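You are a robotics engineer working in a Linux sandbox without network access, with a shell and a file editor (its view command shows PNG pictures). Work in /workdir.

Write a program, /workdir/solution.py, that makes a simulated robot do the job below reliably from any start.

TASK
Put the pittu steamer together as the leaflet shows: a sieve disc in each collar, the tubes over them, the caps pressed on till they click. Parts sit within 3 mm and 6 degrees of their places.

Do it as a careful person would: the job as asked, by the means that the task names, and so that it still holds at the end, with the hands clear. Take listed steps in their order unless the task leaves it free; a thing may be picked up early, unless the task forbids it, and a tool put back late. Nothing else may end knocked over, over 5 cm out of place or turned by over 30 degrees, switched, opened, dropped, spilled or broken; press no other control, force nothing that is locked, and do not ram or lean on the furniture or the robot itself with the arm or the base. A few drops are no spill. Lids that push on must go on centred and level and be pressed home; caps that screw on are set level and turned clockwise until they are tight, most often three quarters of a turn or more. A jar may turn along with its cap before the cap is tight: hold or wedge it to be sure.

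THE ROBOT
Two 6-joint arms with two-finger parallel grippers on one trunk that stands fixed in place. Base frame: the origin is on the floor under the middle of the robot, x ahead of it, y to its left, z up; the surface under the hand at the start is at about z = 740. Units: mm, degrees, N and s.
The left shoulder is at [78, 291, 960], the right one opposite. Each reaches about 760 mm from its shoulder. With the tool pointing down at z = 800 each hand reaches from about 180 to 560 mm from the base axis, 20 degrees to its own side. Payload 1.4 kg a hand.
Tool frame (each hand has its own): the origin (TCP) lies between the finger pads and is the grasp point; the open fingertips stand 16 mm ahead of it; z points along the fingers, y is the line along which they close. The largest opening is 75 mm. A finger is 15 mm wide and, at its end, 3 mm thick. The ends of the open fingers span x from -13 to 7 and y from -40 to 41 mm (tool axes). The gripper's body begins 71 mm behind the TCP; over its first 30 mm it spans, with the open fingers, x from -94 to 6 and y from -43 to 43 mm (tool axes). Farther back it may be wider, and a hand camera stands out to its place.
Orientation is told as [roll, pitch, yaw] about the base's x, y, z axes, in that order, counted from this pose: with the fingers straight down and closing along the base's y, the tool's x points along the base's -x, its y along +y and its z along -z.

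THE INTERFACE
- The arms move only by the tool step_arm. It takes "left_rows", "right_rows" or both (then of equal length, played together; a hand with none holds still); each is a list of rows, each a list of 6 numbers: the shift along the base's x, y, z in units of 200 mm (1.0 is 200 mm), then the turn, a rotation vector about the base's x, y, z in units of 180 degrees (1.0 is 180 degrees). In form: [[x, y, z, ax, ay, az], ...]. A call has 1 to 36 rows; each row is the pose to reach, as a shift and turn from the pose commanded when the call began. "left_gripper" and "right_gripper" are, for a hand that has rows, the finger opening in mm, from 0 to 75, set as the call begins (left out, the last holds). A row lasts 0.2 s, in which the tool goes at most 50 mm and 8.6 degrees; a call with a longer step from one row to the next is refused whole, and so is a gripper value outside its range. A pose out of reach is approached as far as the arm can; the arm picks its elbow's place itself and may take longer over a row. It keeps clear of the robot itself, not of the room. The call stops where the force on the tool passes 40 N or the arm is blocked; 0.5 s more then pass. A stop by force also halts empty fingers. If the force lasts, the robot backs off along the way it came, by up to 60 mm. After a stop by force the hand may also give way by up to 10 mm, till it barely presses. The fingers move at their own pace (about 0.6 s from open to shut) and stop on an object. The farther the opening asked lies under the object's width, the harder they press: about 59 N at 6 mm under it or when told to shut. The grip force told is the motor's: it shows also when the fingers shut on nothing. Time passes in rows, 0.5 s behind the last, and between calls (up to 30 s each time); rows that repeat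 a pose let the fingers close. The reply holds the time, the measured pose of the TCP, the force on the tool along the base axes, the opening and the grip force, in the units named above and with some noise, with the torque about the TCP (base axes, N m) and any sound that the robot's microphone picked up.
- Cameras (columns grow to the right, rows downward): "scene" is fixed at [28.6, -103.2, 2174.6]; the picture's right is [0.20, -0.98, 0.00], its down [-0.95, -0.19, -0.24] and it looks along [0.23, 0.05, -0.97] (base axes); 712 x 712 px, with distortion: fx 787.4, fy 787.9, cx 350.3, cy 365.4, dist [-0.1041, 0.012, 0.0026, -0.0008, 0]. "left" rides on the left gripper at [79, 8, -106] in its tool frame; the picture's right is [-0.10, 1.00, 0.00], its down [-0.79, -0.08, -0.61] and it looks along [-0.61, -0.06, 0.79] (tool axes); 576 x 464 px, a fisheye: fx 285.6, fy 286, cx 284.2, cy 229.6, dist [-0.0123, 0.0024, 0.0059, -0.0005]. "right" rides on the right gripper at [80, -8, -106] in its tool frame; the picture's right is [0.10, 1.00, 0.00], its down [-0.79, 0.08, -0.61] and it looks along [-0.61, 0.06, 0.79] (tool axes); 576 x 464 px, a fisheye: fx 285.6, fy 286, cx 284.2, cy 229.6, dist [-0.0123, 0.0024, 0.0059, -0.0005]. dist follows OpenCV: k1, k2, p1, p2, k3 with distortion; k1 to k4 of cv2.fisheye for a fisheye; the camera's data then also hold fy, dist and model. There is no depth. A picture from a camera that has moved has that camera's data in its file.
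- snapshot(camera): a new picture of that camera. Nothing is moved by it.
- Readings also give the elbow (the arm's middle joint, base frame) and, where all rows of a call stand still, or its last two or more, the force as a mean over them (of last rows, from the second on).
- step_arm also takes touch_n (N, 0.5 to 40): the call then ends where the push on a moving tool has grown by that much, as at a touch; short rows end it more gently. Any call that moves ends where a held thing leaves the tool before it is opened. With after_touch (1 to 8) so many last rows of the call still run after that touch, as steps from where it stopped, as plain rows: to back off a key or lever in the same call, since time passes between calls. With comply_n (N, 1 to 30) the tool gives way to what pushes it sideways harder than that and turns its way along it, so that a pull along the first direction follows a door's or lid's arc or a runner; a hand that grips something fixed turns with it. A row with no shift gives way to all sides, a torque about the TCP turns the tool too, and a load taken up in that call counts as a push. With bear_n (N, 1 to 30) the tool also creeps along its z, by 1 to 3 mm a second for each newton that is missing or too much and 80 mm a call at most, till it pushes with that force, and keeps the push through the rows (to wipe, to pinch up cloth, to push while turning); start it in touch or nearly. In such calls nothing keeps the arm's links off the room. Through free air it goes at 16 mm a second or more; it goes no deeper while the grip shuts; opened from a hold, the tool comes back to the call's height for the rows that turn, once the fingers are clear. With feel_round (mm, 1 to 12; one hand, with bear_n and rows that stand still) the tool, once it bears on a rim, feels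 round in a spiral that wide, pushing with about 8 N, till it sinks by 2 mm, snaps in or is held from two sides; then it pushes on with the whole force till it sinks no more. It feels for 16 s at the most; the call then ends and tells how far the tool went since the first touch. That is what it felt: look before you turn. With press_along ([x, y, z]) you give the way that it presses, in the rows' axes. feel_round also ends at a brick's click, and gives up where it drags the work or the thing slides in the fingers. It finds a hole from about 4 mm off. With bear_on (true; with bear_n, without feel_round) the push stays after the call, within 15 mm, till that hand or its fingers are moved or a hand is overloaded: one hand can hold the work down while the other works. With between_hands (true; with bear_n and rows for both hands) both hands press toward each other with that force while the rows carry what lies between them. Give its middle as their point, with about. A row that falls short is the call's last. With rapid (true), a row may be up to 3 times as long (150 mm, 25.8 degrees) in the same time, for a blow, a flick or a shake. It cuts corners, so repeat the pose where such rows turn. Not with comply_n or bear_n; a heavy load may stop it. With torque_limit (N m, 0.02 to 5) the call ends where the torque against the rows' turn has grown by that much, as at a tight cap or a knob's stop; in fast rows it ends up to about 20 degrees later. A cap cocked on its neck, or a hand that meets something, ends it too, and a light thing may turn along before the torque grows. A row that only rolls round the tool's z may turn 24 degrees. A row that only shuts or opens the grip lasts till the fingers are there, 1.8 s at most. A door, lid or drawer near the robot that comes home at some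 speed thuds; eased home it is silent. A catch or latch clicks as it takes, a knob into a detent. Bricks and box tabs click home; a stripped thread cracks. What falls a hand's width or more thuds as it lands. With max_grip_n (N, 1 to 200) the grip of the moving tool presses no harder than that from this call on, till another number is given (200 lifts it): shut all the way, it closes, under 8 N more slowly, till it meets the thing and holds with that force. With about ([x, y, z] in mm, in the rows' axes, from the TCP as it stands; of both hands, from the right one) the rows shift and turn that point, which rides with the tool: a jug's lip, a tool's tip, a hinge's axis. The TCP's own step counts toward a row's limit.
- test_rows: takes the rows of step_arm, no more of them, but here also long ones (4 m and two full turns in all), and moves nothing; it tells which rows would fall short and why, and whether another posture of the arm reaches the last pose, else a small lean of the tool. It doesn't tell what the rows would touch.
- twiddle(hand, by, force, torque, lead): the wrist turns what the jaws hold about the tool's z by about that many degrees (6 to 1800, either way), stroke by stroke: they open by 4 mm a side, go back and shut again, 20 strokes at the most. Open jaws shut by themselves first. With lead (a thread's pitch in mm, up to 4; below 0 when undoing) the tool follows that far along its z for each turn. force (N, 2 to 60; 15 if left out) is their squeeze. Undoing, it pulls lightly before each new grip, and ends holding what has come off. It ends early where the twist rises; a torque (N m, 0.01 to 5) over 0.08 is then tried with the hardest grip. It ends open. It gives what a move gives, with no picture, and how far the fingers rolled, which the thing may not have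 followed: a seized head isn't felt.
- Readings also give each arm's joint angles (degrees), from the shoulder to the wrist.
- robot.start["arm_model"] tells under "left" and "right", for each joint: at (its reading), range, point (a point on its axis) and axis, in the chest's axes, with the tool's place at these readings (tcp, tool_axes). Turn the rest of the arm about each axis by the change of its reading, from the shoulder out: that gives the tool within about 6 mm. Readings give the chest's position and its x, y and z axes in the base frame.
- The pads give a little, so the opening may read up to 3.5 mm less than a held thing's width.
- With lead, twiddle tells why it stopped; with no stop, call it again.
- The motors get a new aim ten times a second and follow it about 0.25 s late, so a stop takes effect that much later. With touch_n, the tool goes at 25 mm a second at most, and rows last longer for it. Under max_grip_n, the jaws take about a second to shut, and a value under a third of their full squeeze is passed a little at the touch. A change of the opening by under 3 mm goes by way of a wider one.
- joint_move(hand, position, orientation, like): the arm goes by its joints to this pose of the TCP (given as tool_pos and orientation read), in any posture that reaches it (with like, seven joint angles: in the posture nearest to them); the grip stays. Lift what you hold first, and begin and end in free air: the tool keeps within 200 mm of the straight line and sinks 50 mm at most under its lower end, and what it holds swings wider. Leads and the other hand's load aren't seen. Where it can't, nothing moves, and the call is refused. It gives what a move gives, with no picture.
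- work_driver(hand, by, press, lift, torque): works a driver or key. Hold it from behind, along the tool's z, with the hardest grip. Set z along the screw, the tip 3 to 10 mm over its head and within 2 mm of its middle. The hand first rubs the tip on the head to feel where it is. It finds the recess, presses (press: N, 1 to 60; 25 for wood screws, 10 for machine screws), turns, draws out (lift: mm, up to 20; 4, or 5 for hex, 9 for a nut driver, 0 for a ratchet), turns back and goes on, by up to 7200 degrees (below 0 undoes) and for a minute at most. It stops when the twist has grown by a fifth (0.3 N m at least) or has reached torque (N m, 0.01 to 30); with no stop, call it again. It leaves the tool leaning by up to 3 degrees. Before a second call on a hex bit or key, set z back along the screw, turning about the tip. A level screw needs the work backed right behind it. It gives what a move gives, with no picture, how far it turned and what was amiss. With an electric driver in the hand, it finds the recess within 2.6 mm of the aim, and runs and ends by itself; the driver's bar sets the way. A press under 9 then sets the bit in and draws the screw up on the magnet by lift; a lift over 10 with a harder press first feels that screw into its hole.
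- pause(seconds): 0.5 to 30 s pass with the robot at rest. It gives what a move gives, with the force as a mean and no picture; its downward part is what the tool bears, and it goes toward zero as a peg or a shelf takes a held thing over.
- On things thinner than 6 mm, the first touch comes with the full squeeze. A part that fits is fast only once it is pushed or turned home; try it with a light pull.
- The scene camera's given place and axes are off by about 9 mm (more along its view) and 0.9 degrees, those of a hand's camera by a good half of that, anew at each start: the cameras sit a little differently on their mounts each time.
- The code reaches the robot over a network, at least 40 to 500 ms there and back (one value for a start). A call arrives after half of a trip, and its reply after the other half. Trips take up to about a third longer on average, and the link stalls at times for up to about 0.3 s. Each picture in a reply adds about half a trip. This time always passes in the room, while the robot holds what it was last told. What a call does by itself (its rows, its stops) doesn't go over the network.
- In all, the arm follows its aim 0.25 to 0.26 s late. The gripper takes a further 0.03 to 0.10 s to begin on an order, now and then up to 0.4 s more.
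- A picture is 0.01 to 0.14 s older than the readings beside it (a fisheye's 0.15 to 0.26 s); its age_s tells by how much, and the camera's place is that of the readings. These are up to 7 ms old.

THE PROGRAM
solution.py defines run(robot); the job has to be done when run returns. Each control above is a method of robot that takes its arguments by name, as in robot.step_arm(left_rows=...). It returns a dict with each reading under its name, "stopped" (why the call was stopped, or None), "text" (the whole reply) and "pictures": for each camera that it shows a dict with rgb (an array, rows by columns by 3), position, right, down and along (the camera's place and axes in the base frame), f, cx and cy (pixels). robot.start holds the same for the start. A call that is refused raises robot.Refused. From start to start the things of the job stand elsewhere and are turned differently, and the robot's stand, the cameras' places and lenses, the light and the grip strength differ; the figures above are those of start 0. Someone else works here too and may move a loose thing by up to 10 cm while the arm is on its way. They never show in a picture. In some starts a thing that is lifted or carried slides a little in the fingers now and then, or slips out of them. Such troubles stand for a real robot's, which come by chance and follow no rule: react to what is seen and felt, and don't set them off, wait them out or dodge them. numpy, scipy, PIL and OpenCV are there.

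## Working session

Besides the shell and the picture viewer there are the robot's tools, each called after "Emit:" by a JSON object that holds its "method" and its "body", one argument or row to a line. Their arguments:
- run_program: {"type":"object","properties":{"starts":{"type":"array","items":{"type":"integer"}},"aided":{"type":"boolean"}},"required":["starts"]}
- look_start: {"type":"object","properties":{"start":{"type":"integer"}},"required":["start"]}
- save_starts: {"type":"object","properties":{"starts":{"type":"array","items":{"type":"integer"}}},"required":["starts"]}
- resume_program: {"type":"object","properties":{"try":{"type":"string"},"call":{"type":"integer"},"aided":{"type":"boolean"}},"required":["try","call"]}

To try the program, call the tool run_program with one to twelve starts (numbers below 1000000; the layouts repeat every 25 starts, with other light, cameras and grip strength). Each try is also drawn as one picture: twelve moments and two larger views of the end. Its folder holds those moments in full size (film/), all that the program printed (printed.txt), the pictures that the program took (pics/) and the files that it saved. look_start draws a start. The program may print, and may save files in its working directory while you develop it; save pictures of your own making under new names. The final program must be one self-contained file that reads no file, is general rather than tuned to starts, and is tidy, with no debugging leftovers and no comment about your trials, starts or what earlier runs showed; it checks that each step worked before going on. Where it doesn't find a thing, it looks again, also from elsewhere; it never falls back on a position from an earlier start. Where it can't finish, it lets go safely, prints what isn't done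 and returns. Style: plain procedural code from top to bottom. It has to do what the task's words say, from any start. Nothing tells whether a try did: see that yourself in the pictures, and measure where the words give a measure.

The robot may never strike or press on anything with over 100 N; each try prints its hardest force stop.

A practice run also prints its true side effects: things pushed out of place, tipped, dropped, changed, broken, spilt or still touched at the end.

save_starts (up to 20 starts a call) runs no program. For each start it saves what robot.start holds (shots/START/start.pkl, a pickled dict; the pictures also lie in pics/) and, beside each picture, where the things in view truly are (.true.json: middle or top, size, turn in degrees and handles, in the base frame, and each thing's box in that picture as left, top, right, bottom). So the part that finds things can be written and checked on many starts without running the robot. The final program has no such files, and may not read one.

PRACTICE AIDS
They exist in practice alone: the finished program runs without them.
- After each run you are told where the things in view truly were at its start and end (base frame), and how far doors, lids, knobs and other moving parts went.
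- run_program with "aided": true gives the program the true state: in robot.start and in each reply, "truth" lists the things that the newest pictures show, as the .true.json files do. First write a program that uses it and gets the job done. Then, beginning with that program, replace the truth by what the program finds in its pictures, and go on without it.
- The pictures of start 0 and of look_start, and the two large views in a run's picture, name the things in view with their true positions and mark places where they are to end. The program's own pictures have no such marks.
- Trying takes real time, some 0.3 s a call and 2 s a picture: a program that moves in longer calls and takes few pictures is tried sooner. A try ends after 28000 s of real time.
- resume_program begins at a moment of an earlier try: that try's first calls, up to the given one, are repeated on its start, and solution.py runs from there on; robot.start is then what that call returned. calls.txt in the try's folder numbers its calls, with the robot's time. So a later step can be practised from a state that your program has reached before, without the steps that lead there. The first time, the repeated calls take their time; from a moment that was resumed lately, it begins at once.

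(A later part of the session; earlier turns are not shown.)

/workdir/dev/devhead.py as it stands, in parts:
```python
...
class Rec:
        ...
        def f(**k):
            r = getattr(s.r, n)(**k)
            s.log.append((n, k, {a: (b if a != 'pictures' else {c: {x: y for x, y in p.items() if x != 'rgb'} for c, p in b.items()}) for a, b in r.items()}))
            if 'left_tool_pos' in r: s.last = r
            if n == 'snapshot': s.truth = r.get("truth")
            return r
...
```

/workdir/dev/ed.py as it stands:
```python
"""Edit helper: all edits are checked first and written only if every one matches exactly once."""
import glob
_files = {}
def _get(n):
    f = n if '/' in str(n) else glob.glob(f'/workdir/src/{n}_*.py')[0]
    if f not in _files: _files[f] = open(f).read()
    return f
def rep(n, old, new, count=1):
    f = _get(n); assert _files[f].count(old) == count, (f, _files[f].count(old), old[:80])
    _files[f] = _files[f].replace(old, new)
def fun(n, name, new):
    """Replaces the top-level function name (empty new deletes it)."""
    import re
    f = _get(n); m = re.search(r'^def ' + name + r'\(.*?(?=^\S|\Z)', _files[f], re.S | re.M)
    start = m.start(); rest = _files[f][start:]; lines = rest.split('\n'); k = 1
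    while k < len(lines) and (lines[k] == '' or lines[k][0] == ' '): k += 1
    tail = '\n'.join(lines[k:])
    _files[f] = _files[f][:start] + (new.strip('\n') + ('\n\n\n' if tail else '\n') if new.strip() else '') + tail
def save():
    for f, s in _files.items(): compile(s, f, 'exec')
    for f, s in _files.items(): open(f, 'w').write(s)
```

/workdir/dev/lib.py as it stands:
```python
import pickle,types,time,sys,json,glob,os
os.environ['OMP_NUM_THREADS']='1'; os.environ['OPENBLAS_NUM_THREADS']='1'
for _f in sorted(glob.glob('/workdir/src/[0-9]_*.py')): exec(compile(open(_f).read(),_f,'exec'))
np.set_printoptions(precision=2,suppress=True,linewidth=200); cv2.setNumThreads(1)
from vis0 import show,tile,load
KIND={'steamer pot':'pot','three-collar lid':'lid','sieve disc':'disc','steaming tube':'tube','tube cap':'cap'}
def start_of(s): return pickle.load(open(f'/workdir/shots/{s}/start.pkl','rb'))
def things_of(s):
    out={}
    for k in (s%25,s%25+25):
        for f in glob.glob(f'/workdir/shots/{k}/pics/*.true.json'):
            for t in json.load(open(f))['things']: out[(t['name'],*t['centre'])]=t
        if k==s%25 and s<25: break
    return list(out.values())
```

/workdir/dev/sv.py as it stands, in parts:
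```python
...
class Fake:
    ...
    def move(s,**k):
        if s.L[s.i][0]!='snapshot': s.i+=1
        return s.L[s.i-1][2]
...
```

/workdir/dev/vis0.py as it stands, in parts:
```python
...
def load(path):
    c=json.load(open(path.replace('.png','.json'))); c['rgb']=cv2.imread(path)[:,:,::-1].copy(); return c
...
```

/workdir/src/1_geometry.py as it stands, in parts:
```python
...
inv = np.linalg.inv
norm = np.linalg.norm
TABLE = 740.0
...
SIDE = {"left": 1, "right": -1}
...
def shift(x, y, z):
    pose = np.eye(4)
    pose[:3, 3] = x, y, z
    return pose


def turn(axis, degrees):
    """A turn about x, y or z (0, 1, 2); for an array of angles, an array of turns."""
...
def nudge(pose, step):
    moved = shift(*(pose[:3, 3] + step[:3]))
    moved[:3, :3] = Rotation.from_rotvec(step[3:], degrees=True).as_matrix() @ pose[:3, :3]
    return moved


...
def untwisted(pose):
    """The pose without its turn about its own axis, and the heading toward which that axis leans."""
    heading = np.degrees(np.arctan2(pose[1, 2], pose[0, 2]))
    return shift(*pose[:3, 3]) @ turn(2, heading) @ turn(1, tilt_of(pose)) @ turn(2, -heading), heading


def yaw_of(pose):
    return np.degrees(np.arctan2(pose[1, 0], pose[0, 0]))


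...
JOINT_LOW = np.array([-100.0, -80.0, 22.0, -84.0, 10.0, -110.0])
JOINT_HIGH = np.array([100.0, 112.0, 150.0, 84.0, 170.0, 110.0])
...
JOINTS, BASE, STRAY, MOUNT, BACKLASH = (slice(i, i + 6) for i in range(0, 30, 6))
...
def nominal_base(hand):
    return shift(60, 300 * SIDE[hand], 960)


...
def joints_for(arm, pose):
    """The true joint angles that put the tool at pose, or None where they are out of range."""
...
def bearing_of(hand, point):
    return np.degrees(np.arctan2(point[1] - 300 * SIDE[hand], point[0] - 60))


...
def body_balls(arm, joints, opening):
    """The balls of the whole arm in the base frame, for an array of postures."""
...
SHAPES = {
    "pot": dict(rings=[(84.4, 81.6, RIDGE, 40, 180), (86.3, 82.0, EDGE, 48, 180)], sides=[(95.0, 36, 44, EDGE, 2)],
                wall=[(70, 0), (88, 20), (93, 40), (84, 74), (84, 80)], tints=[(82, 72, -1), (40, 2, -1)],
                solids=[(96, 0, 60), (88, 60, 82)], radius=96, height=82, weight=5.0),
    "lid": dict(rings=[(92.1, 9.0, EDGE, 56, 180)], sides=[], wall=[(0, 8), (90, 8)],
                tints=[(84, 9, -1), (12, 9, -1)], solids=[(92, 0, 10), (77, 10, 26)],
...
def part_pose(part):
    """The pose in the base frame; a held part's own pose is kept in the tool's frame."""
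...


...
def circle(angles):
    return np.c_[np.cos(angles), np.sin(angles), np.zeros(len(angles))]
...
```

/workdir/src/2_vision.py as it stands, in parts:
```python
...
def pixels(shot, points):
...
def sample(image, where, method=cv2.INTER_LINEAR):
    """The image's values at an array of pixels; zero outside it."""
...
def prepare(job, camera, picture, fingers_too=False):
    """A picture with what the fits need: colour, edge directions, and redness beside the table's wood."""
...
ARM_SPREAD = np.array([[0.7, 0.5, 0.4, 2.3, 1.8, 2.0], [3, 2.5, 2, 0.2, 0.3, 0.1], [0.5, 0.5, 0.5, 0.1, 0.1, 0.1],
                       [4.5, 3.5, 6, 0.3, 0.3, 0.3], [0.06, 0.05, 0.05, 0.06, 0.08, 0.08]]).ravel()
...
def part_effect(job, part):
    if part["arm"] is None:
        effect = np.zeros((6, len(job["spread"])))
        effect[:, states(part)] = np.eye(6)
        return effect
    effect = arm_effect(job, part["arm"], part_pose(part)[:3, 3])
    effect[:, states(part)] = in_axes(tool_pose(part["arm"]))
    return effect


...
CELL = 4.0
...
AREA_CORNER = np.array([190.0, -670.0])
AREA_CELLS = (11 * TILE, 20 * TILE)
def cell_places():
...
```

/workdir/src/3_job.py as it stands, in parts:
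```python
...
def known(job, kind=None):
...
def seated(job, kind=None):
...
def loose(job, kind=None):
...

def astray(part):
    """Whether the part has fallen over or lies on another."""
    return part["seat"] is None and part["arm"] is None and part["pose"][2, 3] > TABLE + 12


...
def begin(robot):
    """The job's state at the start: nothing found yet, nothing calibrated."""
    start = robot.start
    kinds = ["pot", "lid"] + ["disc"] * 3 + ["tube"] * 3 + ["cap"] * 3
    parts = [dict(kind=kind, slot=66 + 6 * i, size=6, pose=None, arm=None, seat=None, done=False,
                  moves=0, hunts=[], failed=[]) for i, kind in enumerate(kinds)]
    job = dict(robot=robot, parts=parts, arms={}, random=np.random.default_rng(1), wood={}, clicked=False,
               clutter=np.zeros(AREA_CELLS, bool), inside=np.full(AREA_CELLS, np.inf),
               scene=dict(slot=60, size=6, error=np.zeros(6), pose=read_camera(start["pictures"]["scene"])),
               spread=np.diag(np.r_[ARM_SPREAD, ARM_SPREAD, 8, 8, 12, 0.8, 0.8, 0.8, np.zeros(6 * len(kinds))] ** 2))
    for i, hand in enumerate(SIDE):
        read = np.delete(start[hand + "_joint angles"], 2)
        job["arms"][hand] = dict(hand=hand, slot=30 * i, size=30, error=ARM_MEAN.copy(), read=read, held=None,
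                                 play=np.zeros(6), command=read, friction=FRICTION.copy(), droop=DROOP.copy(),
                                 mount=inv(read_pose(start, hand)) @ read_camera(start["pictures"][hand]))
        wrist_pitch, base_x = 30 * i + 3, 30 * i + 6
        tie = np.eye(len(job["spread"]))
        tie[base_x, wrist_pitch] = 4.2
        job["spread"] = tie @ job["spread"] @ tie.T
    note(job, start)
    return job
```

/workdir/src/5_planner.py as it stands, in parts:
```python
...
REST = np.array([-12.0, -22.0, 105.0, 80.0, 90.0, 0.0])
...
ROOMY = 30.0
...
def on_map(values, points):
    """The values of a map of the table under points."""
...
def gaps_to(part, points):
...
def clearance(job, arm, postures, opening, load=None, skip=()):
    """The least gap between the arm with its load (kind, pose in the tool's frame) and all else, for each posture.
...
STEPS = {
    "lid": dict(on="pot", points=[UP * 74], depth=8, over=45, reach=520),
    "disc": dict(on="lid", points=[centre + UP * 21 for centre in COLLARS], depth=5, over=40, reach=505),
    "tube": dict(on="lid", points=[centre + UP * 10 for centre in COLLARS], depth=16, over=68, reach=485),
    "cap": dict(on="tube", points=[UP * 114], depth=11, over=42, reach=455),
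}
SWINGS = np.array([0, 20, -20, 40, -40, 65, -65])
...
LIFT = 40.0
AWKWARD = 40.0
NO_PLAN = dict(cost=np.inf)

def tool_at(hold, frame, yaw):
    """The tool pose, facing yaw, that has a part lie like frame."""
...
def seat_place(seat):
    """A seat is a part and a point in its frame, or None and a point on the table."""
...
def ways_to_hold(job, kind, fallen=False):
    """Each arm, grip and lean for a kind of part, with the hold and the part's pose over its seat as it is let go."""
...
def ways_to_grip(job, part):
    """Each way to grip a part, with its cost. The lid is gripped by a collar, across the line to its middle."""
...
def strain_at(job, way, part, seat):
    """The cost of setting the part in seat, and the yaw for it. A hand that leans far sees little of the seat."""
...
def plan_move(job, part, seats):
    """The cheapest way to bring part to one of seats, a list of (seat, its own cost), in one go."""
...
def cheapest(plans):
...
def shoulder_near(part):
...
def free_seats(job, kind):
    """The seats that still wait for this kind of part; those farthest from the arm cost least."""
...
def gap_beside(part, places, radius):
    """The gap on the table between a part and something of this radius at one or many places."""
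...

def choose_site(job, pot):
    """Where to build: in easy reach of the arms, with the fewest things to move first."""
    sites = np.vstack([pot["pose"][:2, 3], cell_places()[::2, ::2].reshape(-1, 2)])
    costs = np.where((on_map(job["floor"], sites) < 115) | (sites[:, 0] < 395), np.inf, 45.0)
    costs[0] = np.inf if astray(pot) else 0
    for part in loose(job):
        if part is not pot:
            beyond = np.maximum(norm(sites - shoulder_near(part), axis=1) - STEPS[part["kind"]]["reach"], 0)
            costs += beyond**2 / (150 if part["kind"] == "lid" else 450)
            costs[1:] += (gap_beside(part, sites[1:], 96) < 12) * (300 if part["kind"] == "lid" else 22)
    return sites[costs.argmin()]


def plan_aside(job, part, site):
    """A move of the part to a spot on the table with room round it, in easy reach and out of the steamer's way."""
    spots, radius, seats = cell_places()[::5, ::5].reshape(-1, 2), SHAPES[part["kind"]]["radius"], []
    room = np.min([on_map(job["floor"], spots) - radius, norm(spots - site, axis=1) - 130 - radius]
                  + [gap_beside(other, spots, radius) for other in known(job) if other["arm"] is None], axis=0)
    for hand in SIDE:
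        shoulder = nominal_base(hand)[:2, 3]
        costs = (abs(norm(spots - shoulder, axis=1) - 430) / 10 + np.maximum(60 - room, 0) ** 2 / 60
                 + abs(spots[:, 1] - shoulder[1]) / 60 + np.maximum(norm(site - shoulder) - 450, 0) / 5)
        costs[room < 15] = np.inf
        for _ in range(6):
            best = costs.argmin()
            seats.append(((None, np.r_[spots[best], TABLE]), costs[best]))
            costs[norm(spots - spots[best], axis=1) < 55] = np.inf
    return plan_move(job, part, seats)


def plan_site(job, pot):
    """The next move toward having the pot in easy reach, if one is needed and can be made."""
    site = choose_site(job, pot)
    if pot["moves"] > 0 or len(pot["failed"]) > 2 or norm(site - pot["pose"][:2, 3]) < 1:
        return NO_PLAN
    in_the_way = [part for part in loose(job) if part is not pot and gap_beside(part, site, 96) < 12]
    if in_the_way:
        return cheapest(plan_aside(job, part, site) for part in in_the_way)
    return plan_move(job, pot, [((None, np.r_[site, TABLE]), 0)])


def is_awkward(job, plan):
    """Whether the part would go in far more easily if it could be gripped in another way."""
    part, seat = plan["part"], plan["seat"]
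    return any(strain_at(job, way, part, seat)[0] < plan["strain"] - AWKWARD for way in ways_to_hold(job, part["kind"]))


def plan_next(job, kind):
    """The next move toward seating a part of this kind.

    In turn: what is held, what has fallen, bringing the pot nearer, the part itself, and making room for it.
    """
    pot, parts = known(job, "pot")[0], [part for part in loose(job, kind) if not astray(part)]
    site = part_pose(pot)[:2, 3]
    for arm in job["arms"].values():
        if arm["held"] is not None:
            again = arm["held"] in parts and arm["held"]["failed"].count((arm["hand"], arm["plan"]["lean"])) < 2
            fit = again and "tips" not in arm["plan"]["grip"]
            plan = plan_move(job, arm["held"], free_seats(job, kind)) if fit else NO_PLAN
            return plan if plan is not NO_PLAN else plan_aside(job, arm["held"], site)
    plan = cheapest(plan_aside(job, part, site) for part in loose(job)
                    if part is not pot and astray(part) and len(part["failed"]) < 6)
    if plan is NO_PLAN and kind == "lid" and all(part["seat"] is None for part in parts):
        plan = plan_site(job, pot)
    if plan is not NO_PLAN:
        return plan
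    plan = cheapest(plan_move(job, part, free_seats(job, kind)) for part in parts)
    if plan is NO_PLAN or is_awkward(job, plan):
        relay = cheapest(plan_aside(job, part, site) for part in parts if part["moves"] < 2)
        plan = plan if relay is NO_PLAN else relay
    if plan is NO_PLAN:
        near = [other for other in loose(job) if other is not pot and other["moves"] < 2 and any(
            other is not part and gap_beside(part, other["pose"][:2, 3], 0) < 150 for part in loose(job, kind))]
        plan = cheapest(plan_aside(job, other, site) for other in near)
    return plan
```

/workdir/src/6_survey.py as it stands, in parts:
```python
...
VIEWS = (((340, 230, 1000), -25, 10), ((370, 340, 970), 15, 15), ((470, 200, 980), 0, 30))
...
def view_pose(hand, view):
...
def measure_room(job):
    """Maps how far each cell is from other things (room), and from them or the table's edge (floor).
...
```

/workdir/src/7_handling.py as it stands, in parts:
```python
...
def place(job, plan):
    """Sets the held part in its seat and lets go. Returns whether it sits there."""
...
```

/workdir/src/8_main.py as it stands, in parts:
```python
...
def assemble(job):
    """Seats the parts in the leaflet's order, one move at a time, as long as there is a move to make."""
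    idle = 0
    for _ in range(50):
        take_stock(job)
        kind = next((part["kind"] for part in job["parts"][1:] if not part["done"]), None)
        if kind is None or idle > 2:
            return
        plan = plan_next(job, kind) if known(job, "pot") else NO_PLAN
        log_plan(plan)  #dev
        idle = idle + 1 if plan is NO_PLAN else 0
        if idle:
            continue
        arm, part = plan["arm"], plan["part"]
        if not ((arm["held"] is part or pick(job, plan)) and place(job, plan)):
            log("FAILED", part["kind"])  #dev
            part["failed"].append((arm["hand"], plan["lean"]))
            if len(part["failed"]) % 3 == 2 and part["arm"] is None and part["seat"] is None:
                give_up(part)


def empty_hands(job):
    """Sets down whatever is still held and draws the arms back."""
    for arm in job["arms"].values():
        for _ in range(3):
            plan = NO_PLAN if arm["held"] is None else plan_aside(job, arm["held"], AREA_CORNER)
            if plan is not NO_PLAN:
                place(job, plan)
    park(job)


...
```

```bash
cd /workdir && cp -r src src_v4 && cd dev && python - <<'E'
from ed import *
rep(3,'''def astray(part):''','''def next_kind(job):
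    """The kind of part whose turn it is, or None when all are seated."""
    return next((part["kind"] for part in job["parts"][1:] if not part["done"]), None)


def astray(part):''')
rep(3,'''clutter=np.zeros(AREA_CELLS, bool), inside=np.full(AREA_CELLS, np.inf),
''','''clutter=np.zeros(AREA_CELLS, bool), inside=np.full(AREA_CELLS, np.inf), ignored=[],
''')
rep(5,'''        if part["arm"] is None:
            gaps = np.minimum(gaps, gaps_to(''','''        if part["arm"] is None and (part in skip or part not in job["ignored"]):
            gaps = np.minimum(gaps, gaps_to(''')
rep(5,'NO_PLAN = dict(cost=np.inf)','NO_PLAN = dict(cost=np.inf, strain=np.inf)')
fun(5,'choose_site','''
def choose_site(job, pot):
    """Where to build: in easy reach of the arms, with the fewest things to move first."""
    sites = np.vstack([part_pose(pot)[:2, 3], cell_places()[::2, ::2].reshape(-1, 2)])
    if pot["moves"] > 0 or len(pot["failed"]) > 2 or any(part["seat"] for part in known(job)):
        return sites[0]
    costs = np.where((on_map(job["floor"], sites) < 115) | (sites[:, 0] < 395), np.inf, 45.0)
    costs[0] = np.inf if astray(pot) else 0
    for part in loose(job):
        if part is not pot:
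            beyond = np.maximum(norm(sites - shoulder_near(part), axis=1) - STEPS[part["kind"]]["reach"], 0)
            costs += beyond**2 / (150 if part["kind"] == "lid" else 450)
            costs[1:] += (gap_beside(part, sites[1:], 96) < 12) * (300 if part["kind"] == "lid" else 22)
    return sites[costs.argmin()]
''')
fun(5,'plan_aside','''
def plan_aside(job, part, hands=tuple(SIDE)):
    """A move of the part to a roomy spot on the table, in easy reach of one of hands and out of the steamer's way."""
    spots, radius, seats = cell_places()[::5, ::5].reshape(-1, 2), SHAPES[part["kind"]]["radius"], []
    room = np.min([on_map(job["floor"], spots) - radius, norm(spots - job["site"], axis=1) - 140 - radius]
                  + [gap_beside(other, spots, radius) for other in known(job) if other["arm"] is None], axis=0)
    for hand in hands:
        shoulder = nominal_base(hand)[:2, 3]
        costs = (abs(norm(spots - shoulder, axis=1) - 430) / 10 + np.maximum(60 - room, 0) ** 2 / 60
                 + abs(spots[:, 1] - shoulder[1]) / 40 + np.maximum(norm(job["site"] - shoulder) - 450, 0) / 5)
        costs[room < 15] = np.inf
        for _ in range(9):
            best = costs.argmin()
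            seats.append(((None, np.r_[spots[best], TABLE]), costs[best]))
            costs[norm(spots - spots[best], axis=1) < 70] = np.inf
    return plan_move(job, part, seats)
''')
fun(5,'plan_site','''
def plan_rescue(job):
    """A move that puts a fallen part right."""
    return cheapest(plan_aside(job, part) for part in loose(job)
                    if part["kind"] != "pot" and astray(part) and len(part["failed"]) < 6)


def plan_site(job):
    """The next move toward having the pot on the site, unless it is there."""
    pot = known(job, "pot")[0]
    if norm(job["site"] - pot["pose"][:2, 3]) < 1:
        return NO_PLAN
    in_the_way = [part for part in loose(job) if part is not pot and gap_beside(part, job["site"], 96) < 12]
    if in_the_way:
        return cheapest(plan_aside(job, part) for part in in_the_way)
    return plan_move(job, pot, [((None, np.r_[job["site"], TABLE]), 0)])
''')
fun(5,'is_awkward','''
def plan_seating(job):
    """A move that seats the next part or, where that is awkward, lays one down for a better hand or hold."""
    kind = next_kind(job)
    parts = [part for part in loose(job, kind) if not astray(part)]
    seats = free_seats(job, kind) if parts else []
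    plan = cheapest(plan_move(job, part, seats) for part in parts)
    if plan["strain"] < AWKWARD or not seats:
        return plan
    strain, hand = min((strain_at(job, way, parts[0], seat)[0], way["arm"]["hand"]) for way in ways_to_hold(job, kind)
                       for seat, _ in seats if plan is NO_PLAN or seat is plan["seat"])
    relay = cheapest(plan_aside(job, part, [hand]) for part in parts
                     if strain + AWKWARD < plan["strain"] and part["moves"] < (5 if plan is NO_PLAN else 2))
    return plan if relay is NO_PLAN else relay


def gap_in(plan, other):
    """The least gap that a plan leaves between the arm and another part, at the grip and at the seat."""
    arm, grip = plan["arm"], plan["grip"]
    ends = (plan["part"]["pose"] @ plan["grasp"],
            tool_at(plan["release"] @ plan["hold"], shift(*seat_place(plan["seat"])), plan["yaw"]))
    postures = [joints_for(arm, pose @ shift(0, 0, -back)) for pose in ends for back in (0, grip["back"])]
    centres, radii = body_balls(arm, np.array([joints for joints in postures if joints is not None]), grip["open"])
    return (gaps_to(other, centres) - radii).min()


def plan_with_room(job, planner, depth):
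    """The planner's move or, where loose parts make it far harder than a clear table would, a move of one of them."""
    plan = planner(job)
    if plan["cost"] < AWKWARD or depth == 0:
        return plan
    movable = [part for part in loose(job) if part["kind"] != "pot" and part["moves"] < 4]
    ideal = planner(dict(job, ignored=movable))
    if ideal["cost"] + AWKWARD < plan["cost"]:
        blockers = [other for other in movable if other is not ideal["part"] and gap_in(ideal, other) < ROOMY]
        for other in sorted(blockers, key=lambda blocker: gap_in(ideal, blocker)):
            clearing = plan_with_room(job, lambda state: plan_aside(state, other), depth - 1)
            if clearing is not NO_PLAN:
                return clearing
    return plan
''')
fun(5,'plan_next','''
def plan_next(job):
    """The next move. In turn: what is held, what has fallen, bringing the pot nearer, and seating a part."""
    job["site"] = choose_site(job, known(job, "pot")[0])
    for arm in job["arms"].values():
        if arm["held"] is not None:
            part, way = arm["held"], arm["plan"]
            fit = (part["kind"] == next_kind(job) and "tips" not in way["grip"]
                   and part["failed"].count((arm["hand"], way["lean"])) < 2)
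            plan = plan_move(job, part, free_seats(job, part["kind"])) if fit else NO_PLAN
            return plan_aside(job, part) if plan is NO_PLAN else plan
    plans = (plan_with_room(job, planner, 2) for planner in (plan_rescue, plan_site, plan_seating))
    return next((plan for plan in plans if plan is not NO_PLAN), NO_PLAN)
''')
rep(8,'''        kind = next((part["kind"] for part in job["parts"][1:] if not part["done"]), None)
        if kind is None or idle > 2:
            return
        plan = plan_next(job, kind) if known(job, "pot") else NO_PLAN
''','''        if next_kind(job) is None or idle > 2:
            return
        plan = plan_next(job) if known(job, "pot") else NO_PLAN
''')
rep(8,'plan_aside(job, arm["held"], AREA_CORNER)','plan_aside(job, arm["held"])')
save()
E
cat > t16.py <<'E'
"""Offline planner simulation. Args: seeds (layout = seed % 25; seed >= 25 adds random moves of parts)."""
from lib import *
import lib
def log(*a,**k): pass
lib.log=log
def world(s):
    class R: pass
    r=R(); r.start=start_of(s); job=begin(r); P=cell_places(); clutter=np.zeros(AREA_CELLS,bool); xs=[]
    for t in things_of(s):
        if t['name'] in KIND:
            p=[p for p in job['parts'] if p['kind']==KIND[t['name']] and p['pose'] is None]
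            if p: p[0].update(pose=shift(*t['centre'][:2],TABLE)@turn(2,t['yaw']+90.),trust=2); xs.append(t['centre'][0]-t['size'][0]/2)
    maps=[f for f in sorted(glob.glob('/workdir/runs/0*_start*/maps.npz')) if int(f.split('start')[1].split('/')[0])%25==s and 'clutter' in np.load(f) and '018_start203' not in f]
    if maps:
        m=np.load(maps[-1]); c=m['clutter']; b=ndimage.label(ndimage.binary_dilation(c,iterations=4))[0]*c
        job['clutter']=ndimage.binary_fill_holes(c&(np.bincount(b.ravel())[b]>160)); job['inside']=m['inside']; measure_room(job)
    else:
        pot=known(job,'pot')[0]['pose'][:2,3]
        far=max([p['pose'][0,3]+SHAPES[p['kind']]['radius'] for p in known(job) if abs(p["pose"][1,3]-pot[1])<200+SHAPES[p["kind"]]["radius"]])
        clutter|=(P[...,0]>far+35)&(abs(P[...,1]-pot[1])<200); clutter|=(P[...,1]<-590)|(P[...,1]>560)
        job['clutter']=clutter; job['inside']=P[...,0]-(min(xs)-15); measure_room(job)
    for arm in job['arms'].values(): arm['read']=REST.copy()
    return job
def disturb(job,part,rng,lo,hi):
    for _ in range(200):
        a=rng.uniform(0,6.283); p=part['pose'][:2,3]+rng.uniform(lo,hi)*np.array([np.cos(a),np.sin(a)]); r=SHAPES[part['kind']]['radius']
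        if on_map(job['floor'],p)>r+8 and all(gap_beside(o,p,r)>8 for o in known(job) if o is not part) and min(norm(p-nominal_base(h)[:2,3]) for h in SIDE)<735:
            part['pose']=shift(*p,TABLE)@turn(2,yaw_of(part['pose'])+rng.uniform(-30,30)); return True
def sim(seed):
    s=seed%25; rng=np.random.default_rng(seed); job=world(s); out=[f"{seed}: pot {known(job,'pot')[0]['pose'][:2,3].round()} n={len(known(job))}"]; t=time.time()
    when=set(rng.integers(0,12,3)) if seed>=25 else ()
    if seed>=25:
        for arm in job['arms'].values(): arm['error'][:6]+=rng.normal(size=6)*ARM_SPREAD[:6]
        for p in known(job): disturb(job,p,rng,0,6)
    for n in range(30):
        kind=next_kind(job)
        if kind is None or not loose(job,kind): break
        p=plan_next(job)
        if p['cost']==np.inf: out.append('STUCK '+kind+str([(q['pose'][:2,3].round(),[(w['arm']['hand'][0],w['lean'],round(w['cost'],0) if w['cost']<1e9 else None) for w in ways_to_grip(job,q)[:4]]) for q in loose(job,kind)])); pickle.dump({k:v for k,v in job.items() if k!='robot'},open(f'/tmp/stuck{seed}.pkl','wb')); break
        part=p['part']; place=seat_place(p['seat'])
        if n in when and disturb(job,part,rng,55,100): out.append('MOVED'); continue
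        q=joints_for(p['arm'],tool_at(p['hold'],shift(*place),p['yaw']))
        out.append(f"{part['kind']}{'' if p['seat'][0] is not None else '>%d,%d'%tuple(place[:2])} {p['arm']['hand'][0]}{p['lean']} {p['cost']-p['strain']:.0f}+{p['strain']:.0f}"+(f" J{q[2]:.0f}" if q[2]<60 else ''))
        part['pose']=tool_at(p['hold'],shift(*place),p['yaw'])@inv(p['grasp'])
        part['seat']=p['seat'] if p['seat'][0] is not None else None; part['moves']+=1; part['done']=part['seat'] is not None
    print(' | '.join(out),f'N={len(out)-1-out.count("MOVED")} {time.time()-t:.0f}s',flush=True)
if __name__=='__main__':
    from multiprocessing import Pool
    A=[int(a) for a in sys.argv[1:]]
    Pool(2).map(sim,range(*A) if len(A)==2 else A or range(25),1)
E
time python t16.py > /tmp/t16.txt 2>&1; sort -n /tmp/t16.txt | cut -c1-420
```

```text
0: pot [484.  94.] n=11 | pot>446,10 l18 1+15 | lid l26 4+4 | disc l18 7+1 | disc r26 10+2 | disc l18 32+1 | tube r39 16+6 | tube r26 11+9 | tube r26 28+12 | cap r26 11+2 | cap r39 6+7 | cap l39 14+6 N=11 18s
1: pot [533. -38.] n=11 | pot>398,-54 r26 2+9 | lid l18 2+4 | disc l26 8+2 | disc l18 6+1 | disc l18 18+1 | tube r18 6+1 | tube l33 25+4 | tube r39 17+8 | cap r26 2+2 | cap r18 1+2 | cap r18 1+1 N=11 14s
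2: pot [543.   6.] n=11 | pot>406,-22 l26 5+14 | lid l18 4+1 | disc l26 8+2 | disc l18 6+1 | disc l26 12+2 | tube r26 11+2 | tube r18 6+7 | tube>490,210 r60 20+16 | tube l26 11+13 | cap r18 5+1 | cap l33 8+4 | cap r18 19+1 N=12 16s
3: pot [504. -51.] n=11 | pot>414,18 r18 2+8 | lid l18 6+1 | disc r18 6+1 | disc l18 6+1 | disc r26 25+2 | tube r33 15+4 | tube r18 6+8 | tube r26 11+12 | cap r26 9+2 | cap r33 7+9 | cap r18 7+3 N=11 17s
4: pot [541. -10.] n=11 | cap>470,-410 r18 4+1 | pot>398,-38 r26 5+10 | lid l18 4+1 | disc l26 8+2 | disc l18 6+1 | disc l33 14+4 | tube r18 6+6 | tube r26 13+8 | tube r26 15+16 | cap r26 2+3 | cap r18 1+1 | cap r33 13+4 N=12 16s
5: pot [495. -75.] n=11 | pot>438,-46 r18 1+15 | lid l26 6+2 | disc r26 8+2 | disc l39 20+6 | disc l39 30+6 | tube r26 11+2 | tube r18 6+12 | tube r39 16+9 | cap r33 4+4 | cap r26 5+2 | cap r33 6+4 N=11 16s
6: pot [540. -28.] n=11 | pot>446,-46 r26 5+16 | lid l26 6+2 | disc l26 12+2 | disc l33 10+4 | disc l39 16+6 | tube r26 11+2 | tube r26 14+11 | tube r39 16+9 | cap r26 4+3 | cap r33 4+4 | cap r18 1+1 N=11 15s
7: pot [618. -44.] n=11 | pot>502,-14 r33 11+16 | lid l33 7+4 | disc l18 15+1 | disc l26 12+4 | disc r26 15+2 | tube r39 16+9 | tube r39 23+10 | tube>490,-310 r75 38+22 | tube r33 15+12 | cap r26 11+5 | cap r33 10+7 | cap l39 19+7 N=12 20s
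8: pot [512. -11.] n=11 | pot>398,-22 r26 2+8 | lid l18 3+1 | disc r18 6+1 | disc l18 6+1 | disc l18 9+1 | tube r18 6+3 | tube r26 11+16 | tube r39 16+8 | cap r26 2+2 | cap l33 6+4 | cap r33 11+4 N=11 14s
9: pot [609. -66.] n=11 | cap>550,-350 r18 10+1 | pot>446,-70 r33 7+16 | lid l26 7+2 | disc l26 12+2 | disc l18 15+1 | disc l39 16+6 | tube r26 11+2 | tube r39 30+15 | tube>410,-550 r60 22+15 | tube r33 15+9 | cap r26 4+2 | cap r26 2+5 | cap r18 1+1 N=13 19s
10: pot [558.  19.] n=11 | cap>490,-390 r26 5+2 | disc>370,-590 r18 14+6 | pot>398,-62 l26 6+13 | lid l18 3+1 | disc r18 6+1 | disc l18 6+1 | disc l18 6+1 | tube r18 6+1 | tube r26 12+15 | tube r39 16+8 | cap r18 2+1 | cap r26 2+2 | cap r26 24+2 N=13 18s
11: pot [552.  19.] n=11 | tube>490,-330 r18 14+1 | pot>398,-46 l33 4+11 | lid l18 6+5 | disc l26 8+2 | disc l18 6+1 | disc l18 9+1 | tube r18 6+4 | tube r18 6+7 | tube l26 14+13 | cap r26 2+2 | cap r39 11+6 | cap r45 11+32 N=12 15s
12: pot [465. -69.] n=11 | lid l26 6+5 J60 | disc r18 6+1 | disc r26 8+2 | disc l18 6+2 | tube r26 11+7 | tube r18 6+12 | tube r26 12+14 | cap r26 8+2 | cap r33 4+5 | cap r18 4+1 N=10 13s
13: pot [422. -32.] n=11 | lid l18 3+1 | disc l18 7+1 | disc r26 8+2 | disc l39 25+6 | tube r26 11+3 | tube r18 6+7 | tube r33 15+12 | cap r33 4+4 | cap r18 1+1 | cap r33 8+4 N=10 10s
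14: pot [629.  14.] n=11 | cap>470,-470 r26 20+2 | pot>486,-30 r45 11+16 | lid l33 6+4 | disc l26 9+3 | disc r26 11+2 | disc l18 6+1 | tube r39 16+6 | tube r39 16+10 | tube>530,-290 r68 33+17 | tube r18 6+15 | cap r26 11+2 | cap r33 10+4 | cap r39 14+9 N=13 18s
15: pot [541.  59.] n=11 | cap>490,-350 r18 5+1 | pot>398,18 l26 2+12 | lid l18 3+1 | disc l18 6+1 | disc l18 6+1 | disc l18 6+1 | tube r26 11+2 | tube r26 11+16 | tube r39 16+8 | cap r33 4+4 | cap r26 2+5 | cap r39 11+6 N=12 12s
16: pot [ 502. -120.] n=11 | disc>490,290 l18 15+6 | pot>414,-46 r18 1+14 | lid l18 4+8 | disc l26 8+3 | disc l18 6+1 | disc l39 16+6 | tube r26 11+2 | tube r18 6+7 | tube r26 11+12 | cap r26 2+5 | cap r18 1+1 | cap r26 13+2 N=12 13s
17: pot [489. -82.] n=11 | pot>398,-70 r18 1+1 | lid l18 4+1 | disc l18 10+2 | disc l26 8+5 J60 | disc l18 6+1 | tube r18 6+1 | tube r18 6+18 | tube r39 16+8 | cap r18 2+1 | cap r18 1+3 | cap r18 1+1 N=11 10s
18: pot [625. -85.] n=11 | cap>410,-550 r26 12+2 | cap>490,370 l26 19+2 | disc>410,210 l18 25+6 | pot>446,-14 r33 8+4 | lid l18 3+1 | disc r26 8+2 | disc l18 6+1 | disc l18 6+1 | tube r26 11+8 | tube r26 12+11 | tube>490,-290 r68 22+20 | tube r33 15+10 | cap l26 8+2 | cap r33 4+6 | cap r18 1+1 N=15 19s
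19: pot [ 553. -152.] n=11 | disc>450,-430 r26 14+8 | pot>430,-102 r26 2+14 | lid l26 3+4 | disc r26 8+2 | disc l18 11+1 | disc l39 17+6 | tube r18 7+1 | tube r33 16+13 | tube r45 21+35 | cap r26 2+2 | cap r18 1+1 | cap r33 10+4 N=12 15s
20: pot [597.  69.] n=11 | disc>470,190 l18 23+6 | pot>446,-38 l26 8+2 | lid l26 6+2 | disc r18 10+2 | disc l26 8+2 | disc l18 6+1 | tube r26 11+3 | tube r39 16+15 | tube r39 22+9 | cap r33 4+4 | cap r26 2+4 | cap r18 1+1 N=12 12s
21: pot [555.  62.] n=11 | disc>490,-350 r18 8+6 | pot>398,2 l26 4+2 | lid l18 5+1 | disc r18 6+1 | disc l18 6+1 | disc l18 6+1 | tube r26 11+2 | tube r26 14+16 | STUCK tube[(array([ 754., -251.]), [('r', 60, None), ('r', 68, None), ('r', 75, None), ('r', 82, None)])] N=9 9s
22: pot [571. -41.] n=11 | disc>470,-430 r18 16+6 | pot>470,-46 r26 6+12 | lid l26 7+2 | disc r18 6+1 | disc l26 8+3 | disc l33 18+4 | tube r33 15+4 | tube r39 16+9 | tube>470,-430 r82 38+26 | tube r18 6+13 | cap r26 8+2 | cap r26 11+2 | cap r39 9+6 N=13 15s
23: pot [515.  66.] n=11 | pot>454,10 l18 2+10 | lid l18 4+1 | disc r26 8+3 | disc l18 6+1 | disc l18 20+1 | tube r33 15+5 | tube r26 11+17 | tube r18 6+22 | cap r39 6+6 | cap r33 4+6 | cap r39 12+6 N=11 11s
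24: pot [576. -57.] n=11 | disc>470,430 l18 9+6 | pot>398,10 r26 5+6 | lid l18 4+1 | disc l18 6+1 | disc l18 6+1 | disc l26 12+2 | tube r26 11+2 | tube r26 11+16 | tube>530,-350 r60 19+12 | tube r39 16+7 | cap r26 3+4 | cap r33 4+4 | cap r33 10+4 N=13 10s
real	3m8.609s
user	5m56.275s
sys	0m1.103s
```

```bash
cd /workdir/dev && cat > t17.py <<'E'
from lib import *
import lib
lib.log=lambda *a,**k: None
job=pickle.load(open(f'/tmp/stuck{sys.argv[1]}.pkl','rb')); kind=next_kind(job)
for part in loose(job,kind):
    print(part['pose'][:3,3], 'room',on_map(job['room'],part['pose'][:3,3]))
    for way in ways_to_hold(job,kind):
        arm=way['arm']; b=bearing_of(arm['hand'],part['pose'][:3,3]); o=[]
        for yaw in b+SWINGS:
            pose=tool_at(way['hold'],untwisted(part['pose'])[0],yaw); g=way['grip']
            Q=[joints_for(arm,p) for p in (pose,shift(0,0,LIFT)@pose,pose@shift(0,0,-g['back']/2),pose@shift(0,0,-g['back']))]
            if all(q is not None for q in Q):
                c,r=body_balls(arm,np.array(Q),g['open']); gm=on_map(job['room'],c)-r
                o.append((round(yaw-b),round(clearance(job,arm,np.array(Q[:2]),g['open'],None,[part]).min()),round(gm.min()),int(gm.min(0).argmin()),round(Q[0][2])))
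        if o: print(arm['hand'],way['lean'],o)
im=np.dstack([job['clutter']*255]*3).astype(np.uint8); im=cv2.resize(im,None,fx=3,fy=3,interpolation=0)
for p in known(job):
    c=(p['pose'][:2,3]-AREA_CORNER)/CELL*3; cv2.circle(im,(int(c[1]),int(c[0])),int(SHAPES[p['kind']]['radius']*3/4),(0,255,255),1)
cv2.imwrite('../view/a.png',im[::-1,::-1])
E
python t17.py 21; grep -E "PLAN" ../runs/018_start221/dev.txt ../runs/015_start21/dev.txt | grep tube | cut -c1-170; ls ../runs/018_start221/o01*.jpg
python - <<'E'
import cv2,numpy as np
a=cv2.imread('../view/a.png'); b=cv2.imread('../runs/018_start221/o017.jpg'); c=cv2.imread('../runs/018_start221/o019.jpg')
cv2.imwrite('../view/a.png',np.vstack([np.hstack([cv2.resize(i,(700,564)) for i in (b,c)]),cv2.copyMakeBorder(a,0,0,0,1400-a.shape[1],0)]))
E
```

```text
[ 754. -251.  740.] room 39.395431207184416
right 60 [(0, -9, -9, 41, 50), (20, -9, -9, 39, 41), (-20, -15, -15, 21, 41)]
right 68 [(0, -7, -7, 39, 63), (20, -9, -9, 39, 57), (-20, -15, -15, 21, 57)]
right 75 [(0, -7, -7, 39, 71), (20, -9, -9, 39, 65), (-20, -19, -19, 21, 65), (40, 3, 3, 30, 43), (-40, -33, -33, 21, 43)]
right 82 [(0, -5, -5, 16, 75), (20, -9, -9, 39, 69), (-20, -19, -19, 21, 69), (40, 5, 5, 39, 50), (-40, -33, -33, 21, 50)]
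../runs/018_start221/dev.txt:[150 373] PLAN tube [ 472. -232.] -> [447.  -8. 824.] right lean 18 yaw 37 cost 9 2
../runs/018_start221/dev.txt:[178 442] PLAN tube [ 608. -205.] -> [380.  51. 825.] right lean 26 yaw 48 cost 27 16
../runs/018_start221/dev.txt:[206 511] PLAN tube [ 754. -255.] -> [ 490. -310.  740.] right lean 75 yaw -41 cost 72 23
../runs/018_start221/dev.txt:[230 582] PLAN tube [ 496. -308.] -> [363. -37. 824.] right lean 39 yaw 41 cost 23 7
../runs/015_start21/dev.txt:[451 1118] PLAN tube [ 473. -231.] -> [448.  -8. 824.] right lean 18 yaw 37 cost 9 2
../runs/015_start21/dev.txt:[481 1198] PLAN tube [ 608. -203.] -> [380.  52. 824.] right lean 26 yaw 48 cost 28 17
../runs/015_start21/dev.txt:[510 1279] PLAN tube [ 755. -252.] -> [490. 230. 740.] right lean 60 yaw 31 cost 46 16
../runs/015_start21/dev.txt:[534 1354] PLAN tube [493. 235.] -> [362. -36. 824.] left lean 18 yaw -68 cost 25 19
../runs/018_start221/o010.jpg
../runs/018_start221/o012.jpg
../runs/018_start221/o015.jpg
../runs/018_start221/o017.jpg
../runs/018_start221/o019.jpg
```

View /workdir/view/a.png

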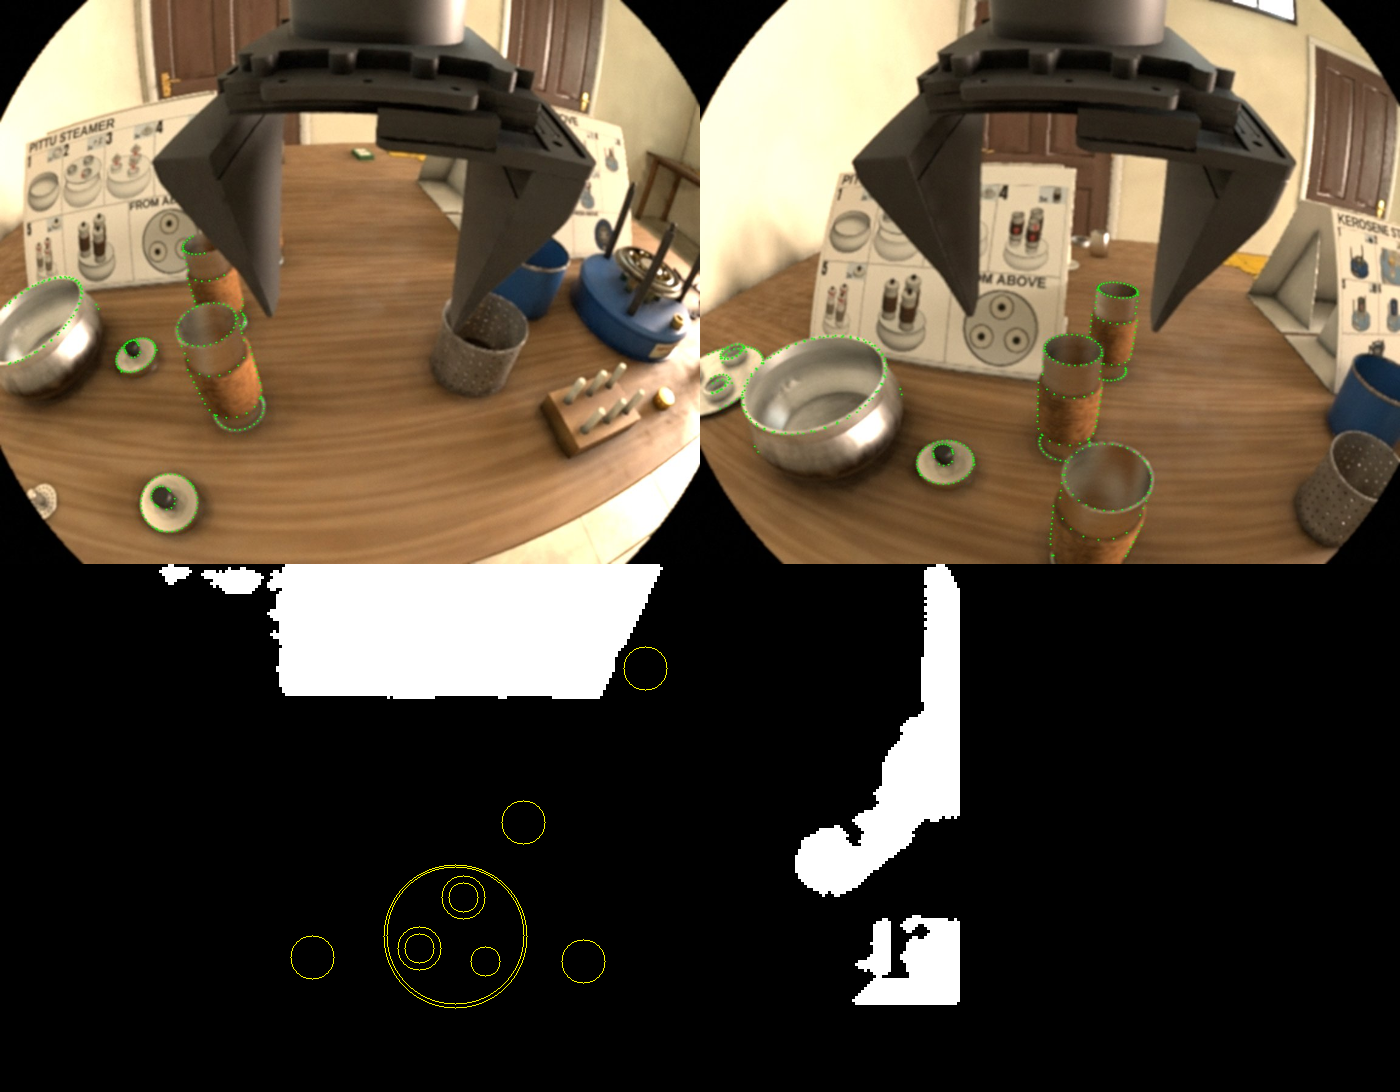

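```bash
cd /workdir/dev && cat > t18.py <<'E'
from lib import *
import lib, itertools
lib.log=lambda *a,**k: None
class R: pass
r=R(); r.start=start_of(0); job=begin(r); arm=job['arms']['right']; pic=r.start['pictures']['right']
shot=prepare(job,'right',pic); job['arms']['left']['read']=REST.copy()
P=np.array([(x,y,750) for x in range(240,800,20) for y in range(-580,0,20) if np.hypot(x-60,y+300)<740])
def cover(view):
    pose=view_pose('right',view); q=joints_for(arm,pose)
    if q is None: return None
    spare=np.minimum(q-JOINT_LOW,JOINT_HIGH-q).min()
    shot['pose']=pose@nudge(arm['mount'],arm['error'][MOUNT])
    ok=np.all([sample(shot['mask'],pixels(shot,P+d))>0.99 for d in ((25,0,0),(-25,0,0),(0,25,0),(0,-25,0))],0)
    c,rr=body_balls(arm,q[None],75); 
    return ok,spare,(-c[0,:,1]+rr).max(),(c[0,:,2]-rr).min(),q
base=np.sum([cover(v)[0] for v in VIEWS],0)
for v in VIEWS: print(v,cover(v)[1:])
def pr(c):
    G={(p[0],p[1]):k for p,k in zip(P,c)}
    for x in range(780,220,-40): print(x,''.join(str(G.get((x,y),' ')) for y in range(-20,-600,-20)))
pr(base); out=[]
for v in itertools.product(itertools.product((260,290,320,350),(280,310,340),(950,980,1010)),(-10,5,20,35),(-15,-8,0,8)):
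    c=cover(v)
    if c and c[1]>6 and c[2]<420: out.append(((c[0]&(base==0)).sum()+0.2*(c[0]&(base==1)).sum(),v,*c[1:]))
for o in sorted(out,key=lambda o:-o[0])[:8]: print(o)
pr(base+cover(max(out,key=lambda o:o[0])[1])[0])
E
python t18.py
```

```text
((340, 230, 1000), -25, 10) (np.float64(12.924028545399864), np.float64(338.72746506307317), np.float64(975.2513021340555), array([ 14.4,   5. ,  95.2,  71.1,  87.9, -10.4]))
((370, 340, 970), 15, 15) (np.float64(24.92578185382952), np.float64(407.49024293754866), np.float64(951.0693172189409), array([ -7.3,   5.5, 101.7,  59.1,  92.1,   7.4]))
((470, 200, 980), 0, 30) (np.float64(37.8782754326912), np.float64(335.3254542741862), np.float64(960.8605808375567), array([15.2, 16.3, 89.6, 46.1, 97.3, 13.4]))
780       11111111122333333      
740 33333321111111122333333333222
700 33333332111111123333333332222
660 33333333211111133333333332222
620 33333333321111133333333322222
580 33333333322212333333333222222
540 33333333333233333333332222222
500 23333333333333333333333222221
460 22232222222222222222222222211
420 12222222222222222222222222111
380 11222222222222222222222211111
340 11111222222222222211111111111
300 11111111111111000000001111111
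260 11111111111000000000000000000
(np.float64(100.80000000000001), ((260, 310, 980), -10, 8), np.float64(13.929776784838054), np.float64(375.4942274680959), np.float64(961.5889439883716), array([ -1.7, -12.7, 115.9,  70.1,  88.4, -11.6]))
(np.float64(100.80000000000001), ((260, 310, 1010), -10, 8), np.float64(7.226879169709818), np.float64(375.4942274680959), np.float64(973.8083537352713), array([ -1.7, -12.1, 108.6,  76.8,  88.4, -11.5]))
(np.float64(100.80000000000001), ((260, 340, 950), -10, 8), np.float64(20.687427641850974), np.float64(405.4942274680959), np.float64(931.5889439883719), array([ -9.3, -11.7, 122. ,  63.3,  87.5, -19.2]))
(np.float64(100.80000000000001), ((260, 340, 980), -10, 8), np.float64(13.812592385740942), np.float64(405.49422746809597), np.float64(961.5889439883716), array([ -9.3, -11.9, 115.3,  70.2,  87.5, -19.1]))
(np.float64(100.80000000000001), ((260, 340, 1010), -10, 8), np.float64(7.10042129508858), np.float64(405.49422746809597), np.float64(973.9680480009237), array([ -9.3, -11.4, 108.1,  76.9,  87.6, -19.1]))
(np.float64(99.80000000000001), ((260, 310, 950), -10, 8), np.float64(20.803191201859278), np.float64(375.494227468096), np.float64(931.5889439883715), array([ -1.7, -12.4, 122.6,  63.2,  88.4, -11.6]))
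(np.float64(99.4), ((260, 280, 1010), 5, 8), np.float64(7.322256008831346), np.float64(347.79785811739663), np.float64(973.8495409063908), array([  4.7, -11.9, 108.5,  76.7,  91.2,   9.6]))
(np.float64(99.4), ((290, 280, 1010), 5, 8), np.float64(8.495907643247108), np.float64(345.3701074339492), np.float64(975.0005706790854), array([  4.1,  -5.5, 103.2,  75.5,  91.2,   9. ]))
780       22222222232333333      
740 33344432222222232333333333222
700 33334443222222233333333332222
660 33334444322222243333333332223
620 33333444432222243333333322333
580 33333344433323443333333223333
540 33333334444344443333332233333
500 23333333444444443333334333332
460 22232222333333332222233333322
420 23222222233333333323333333222
380 22333322333333333333333322222
340 22222333333333333322222222222
300 22222222222222111111112222222
260 22222222222111111111111111111
```

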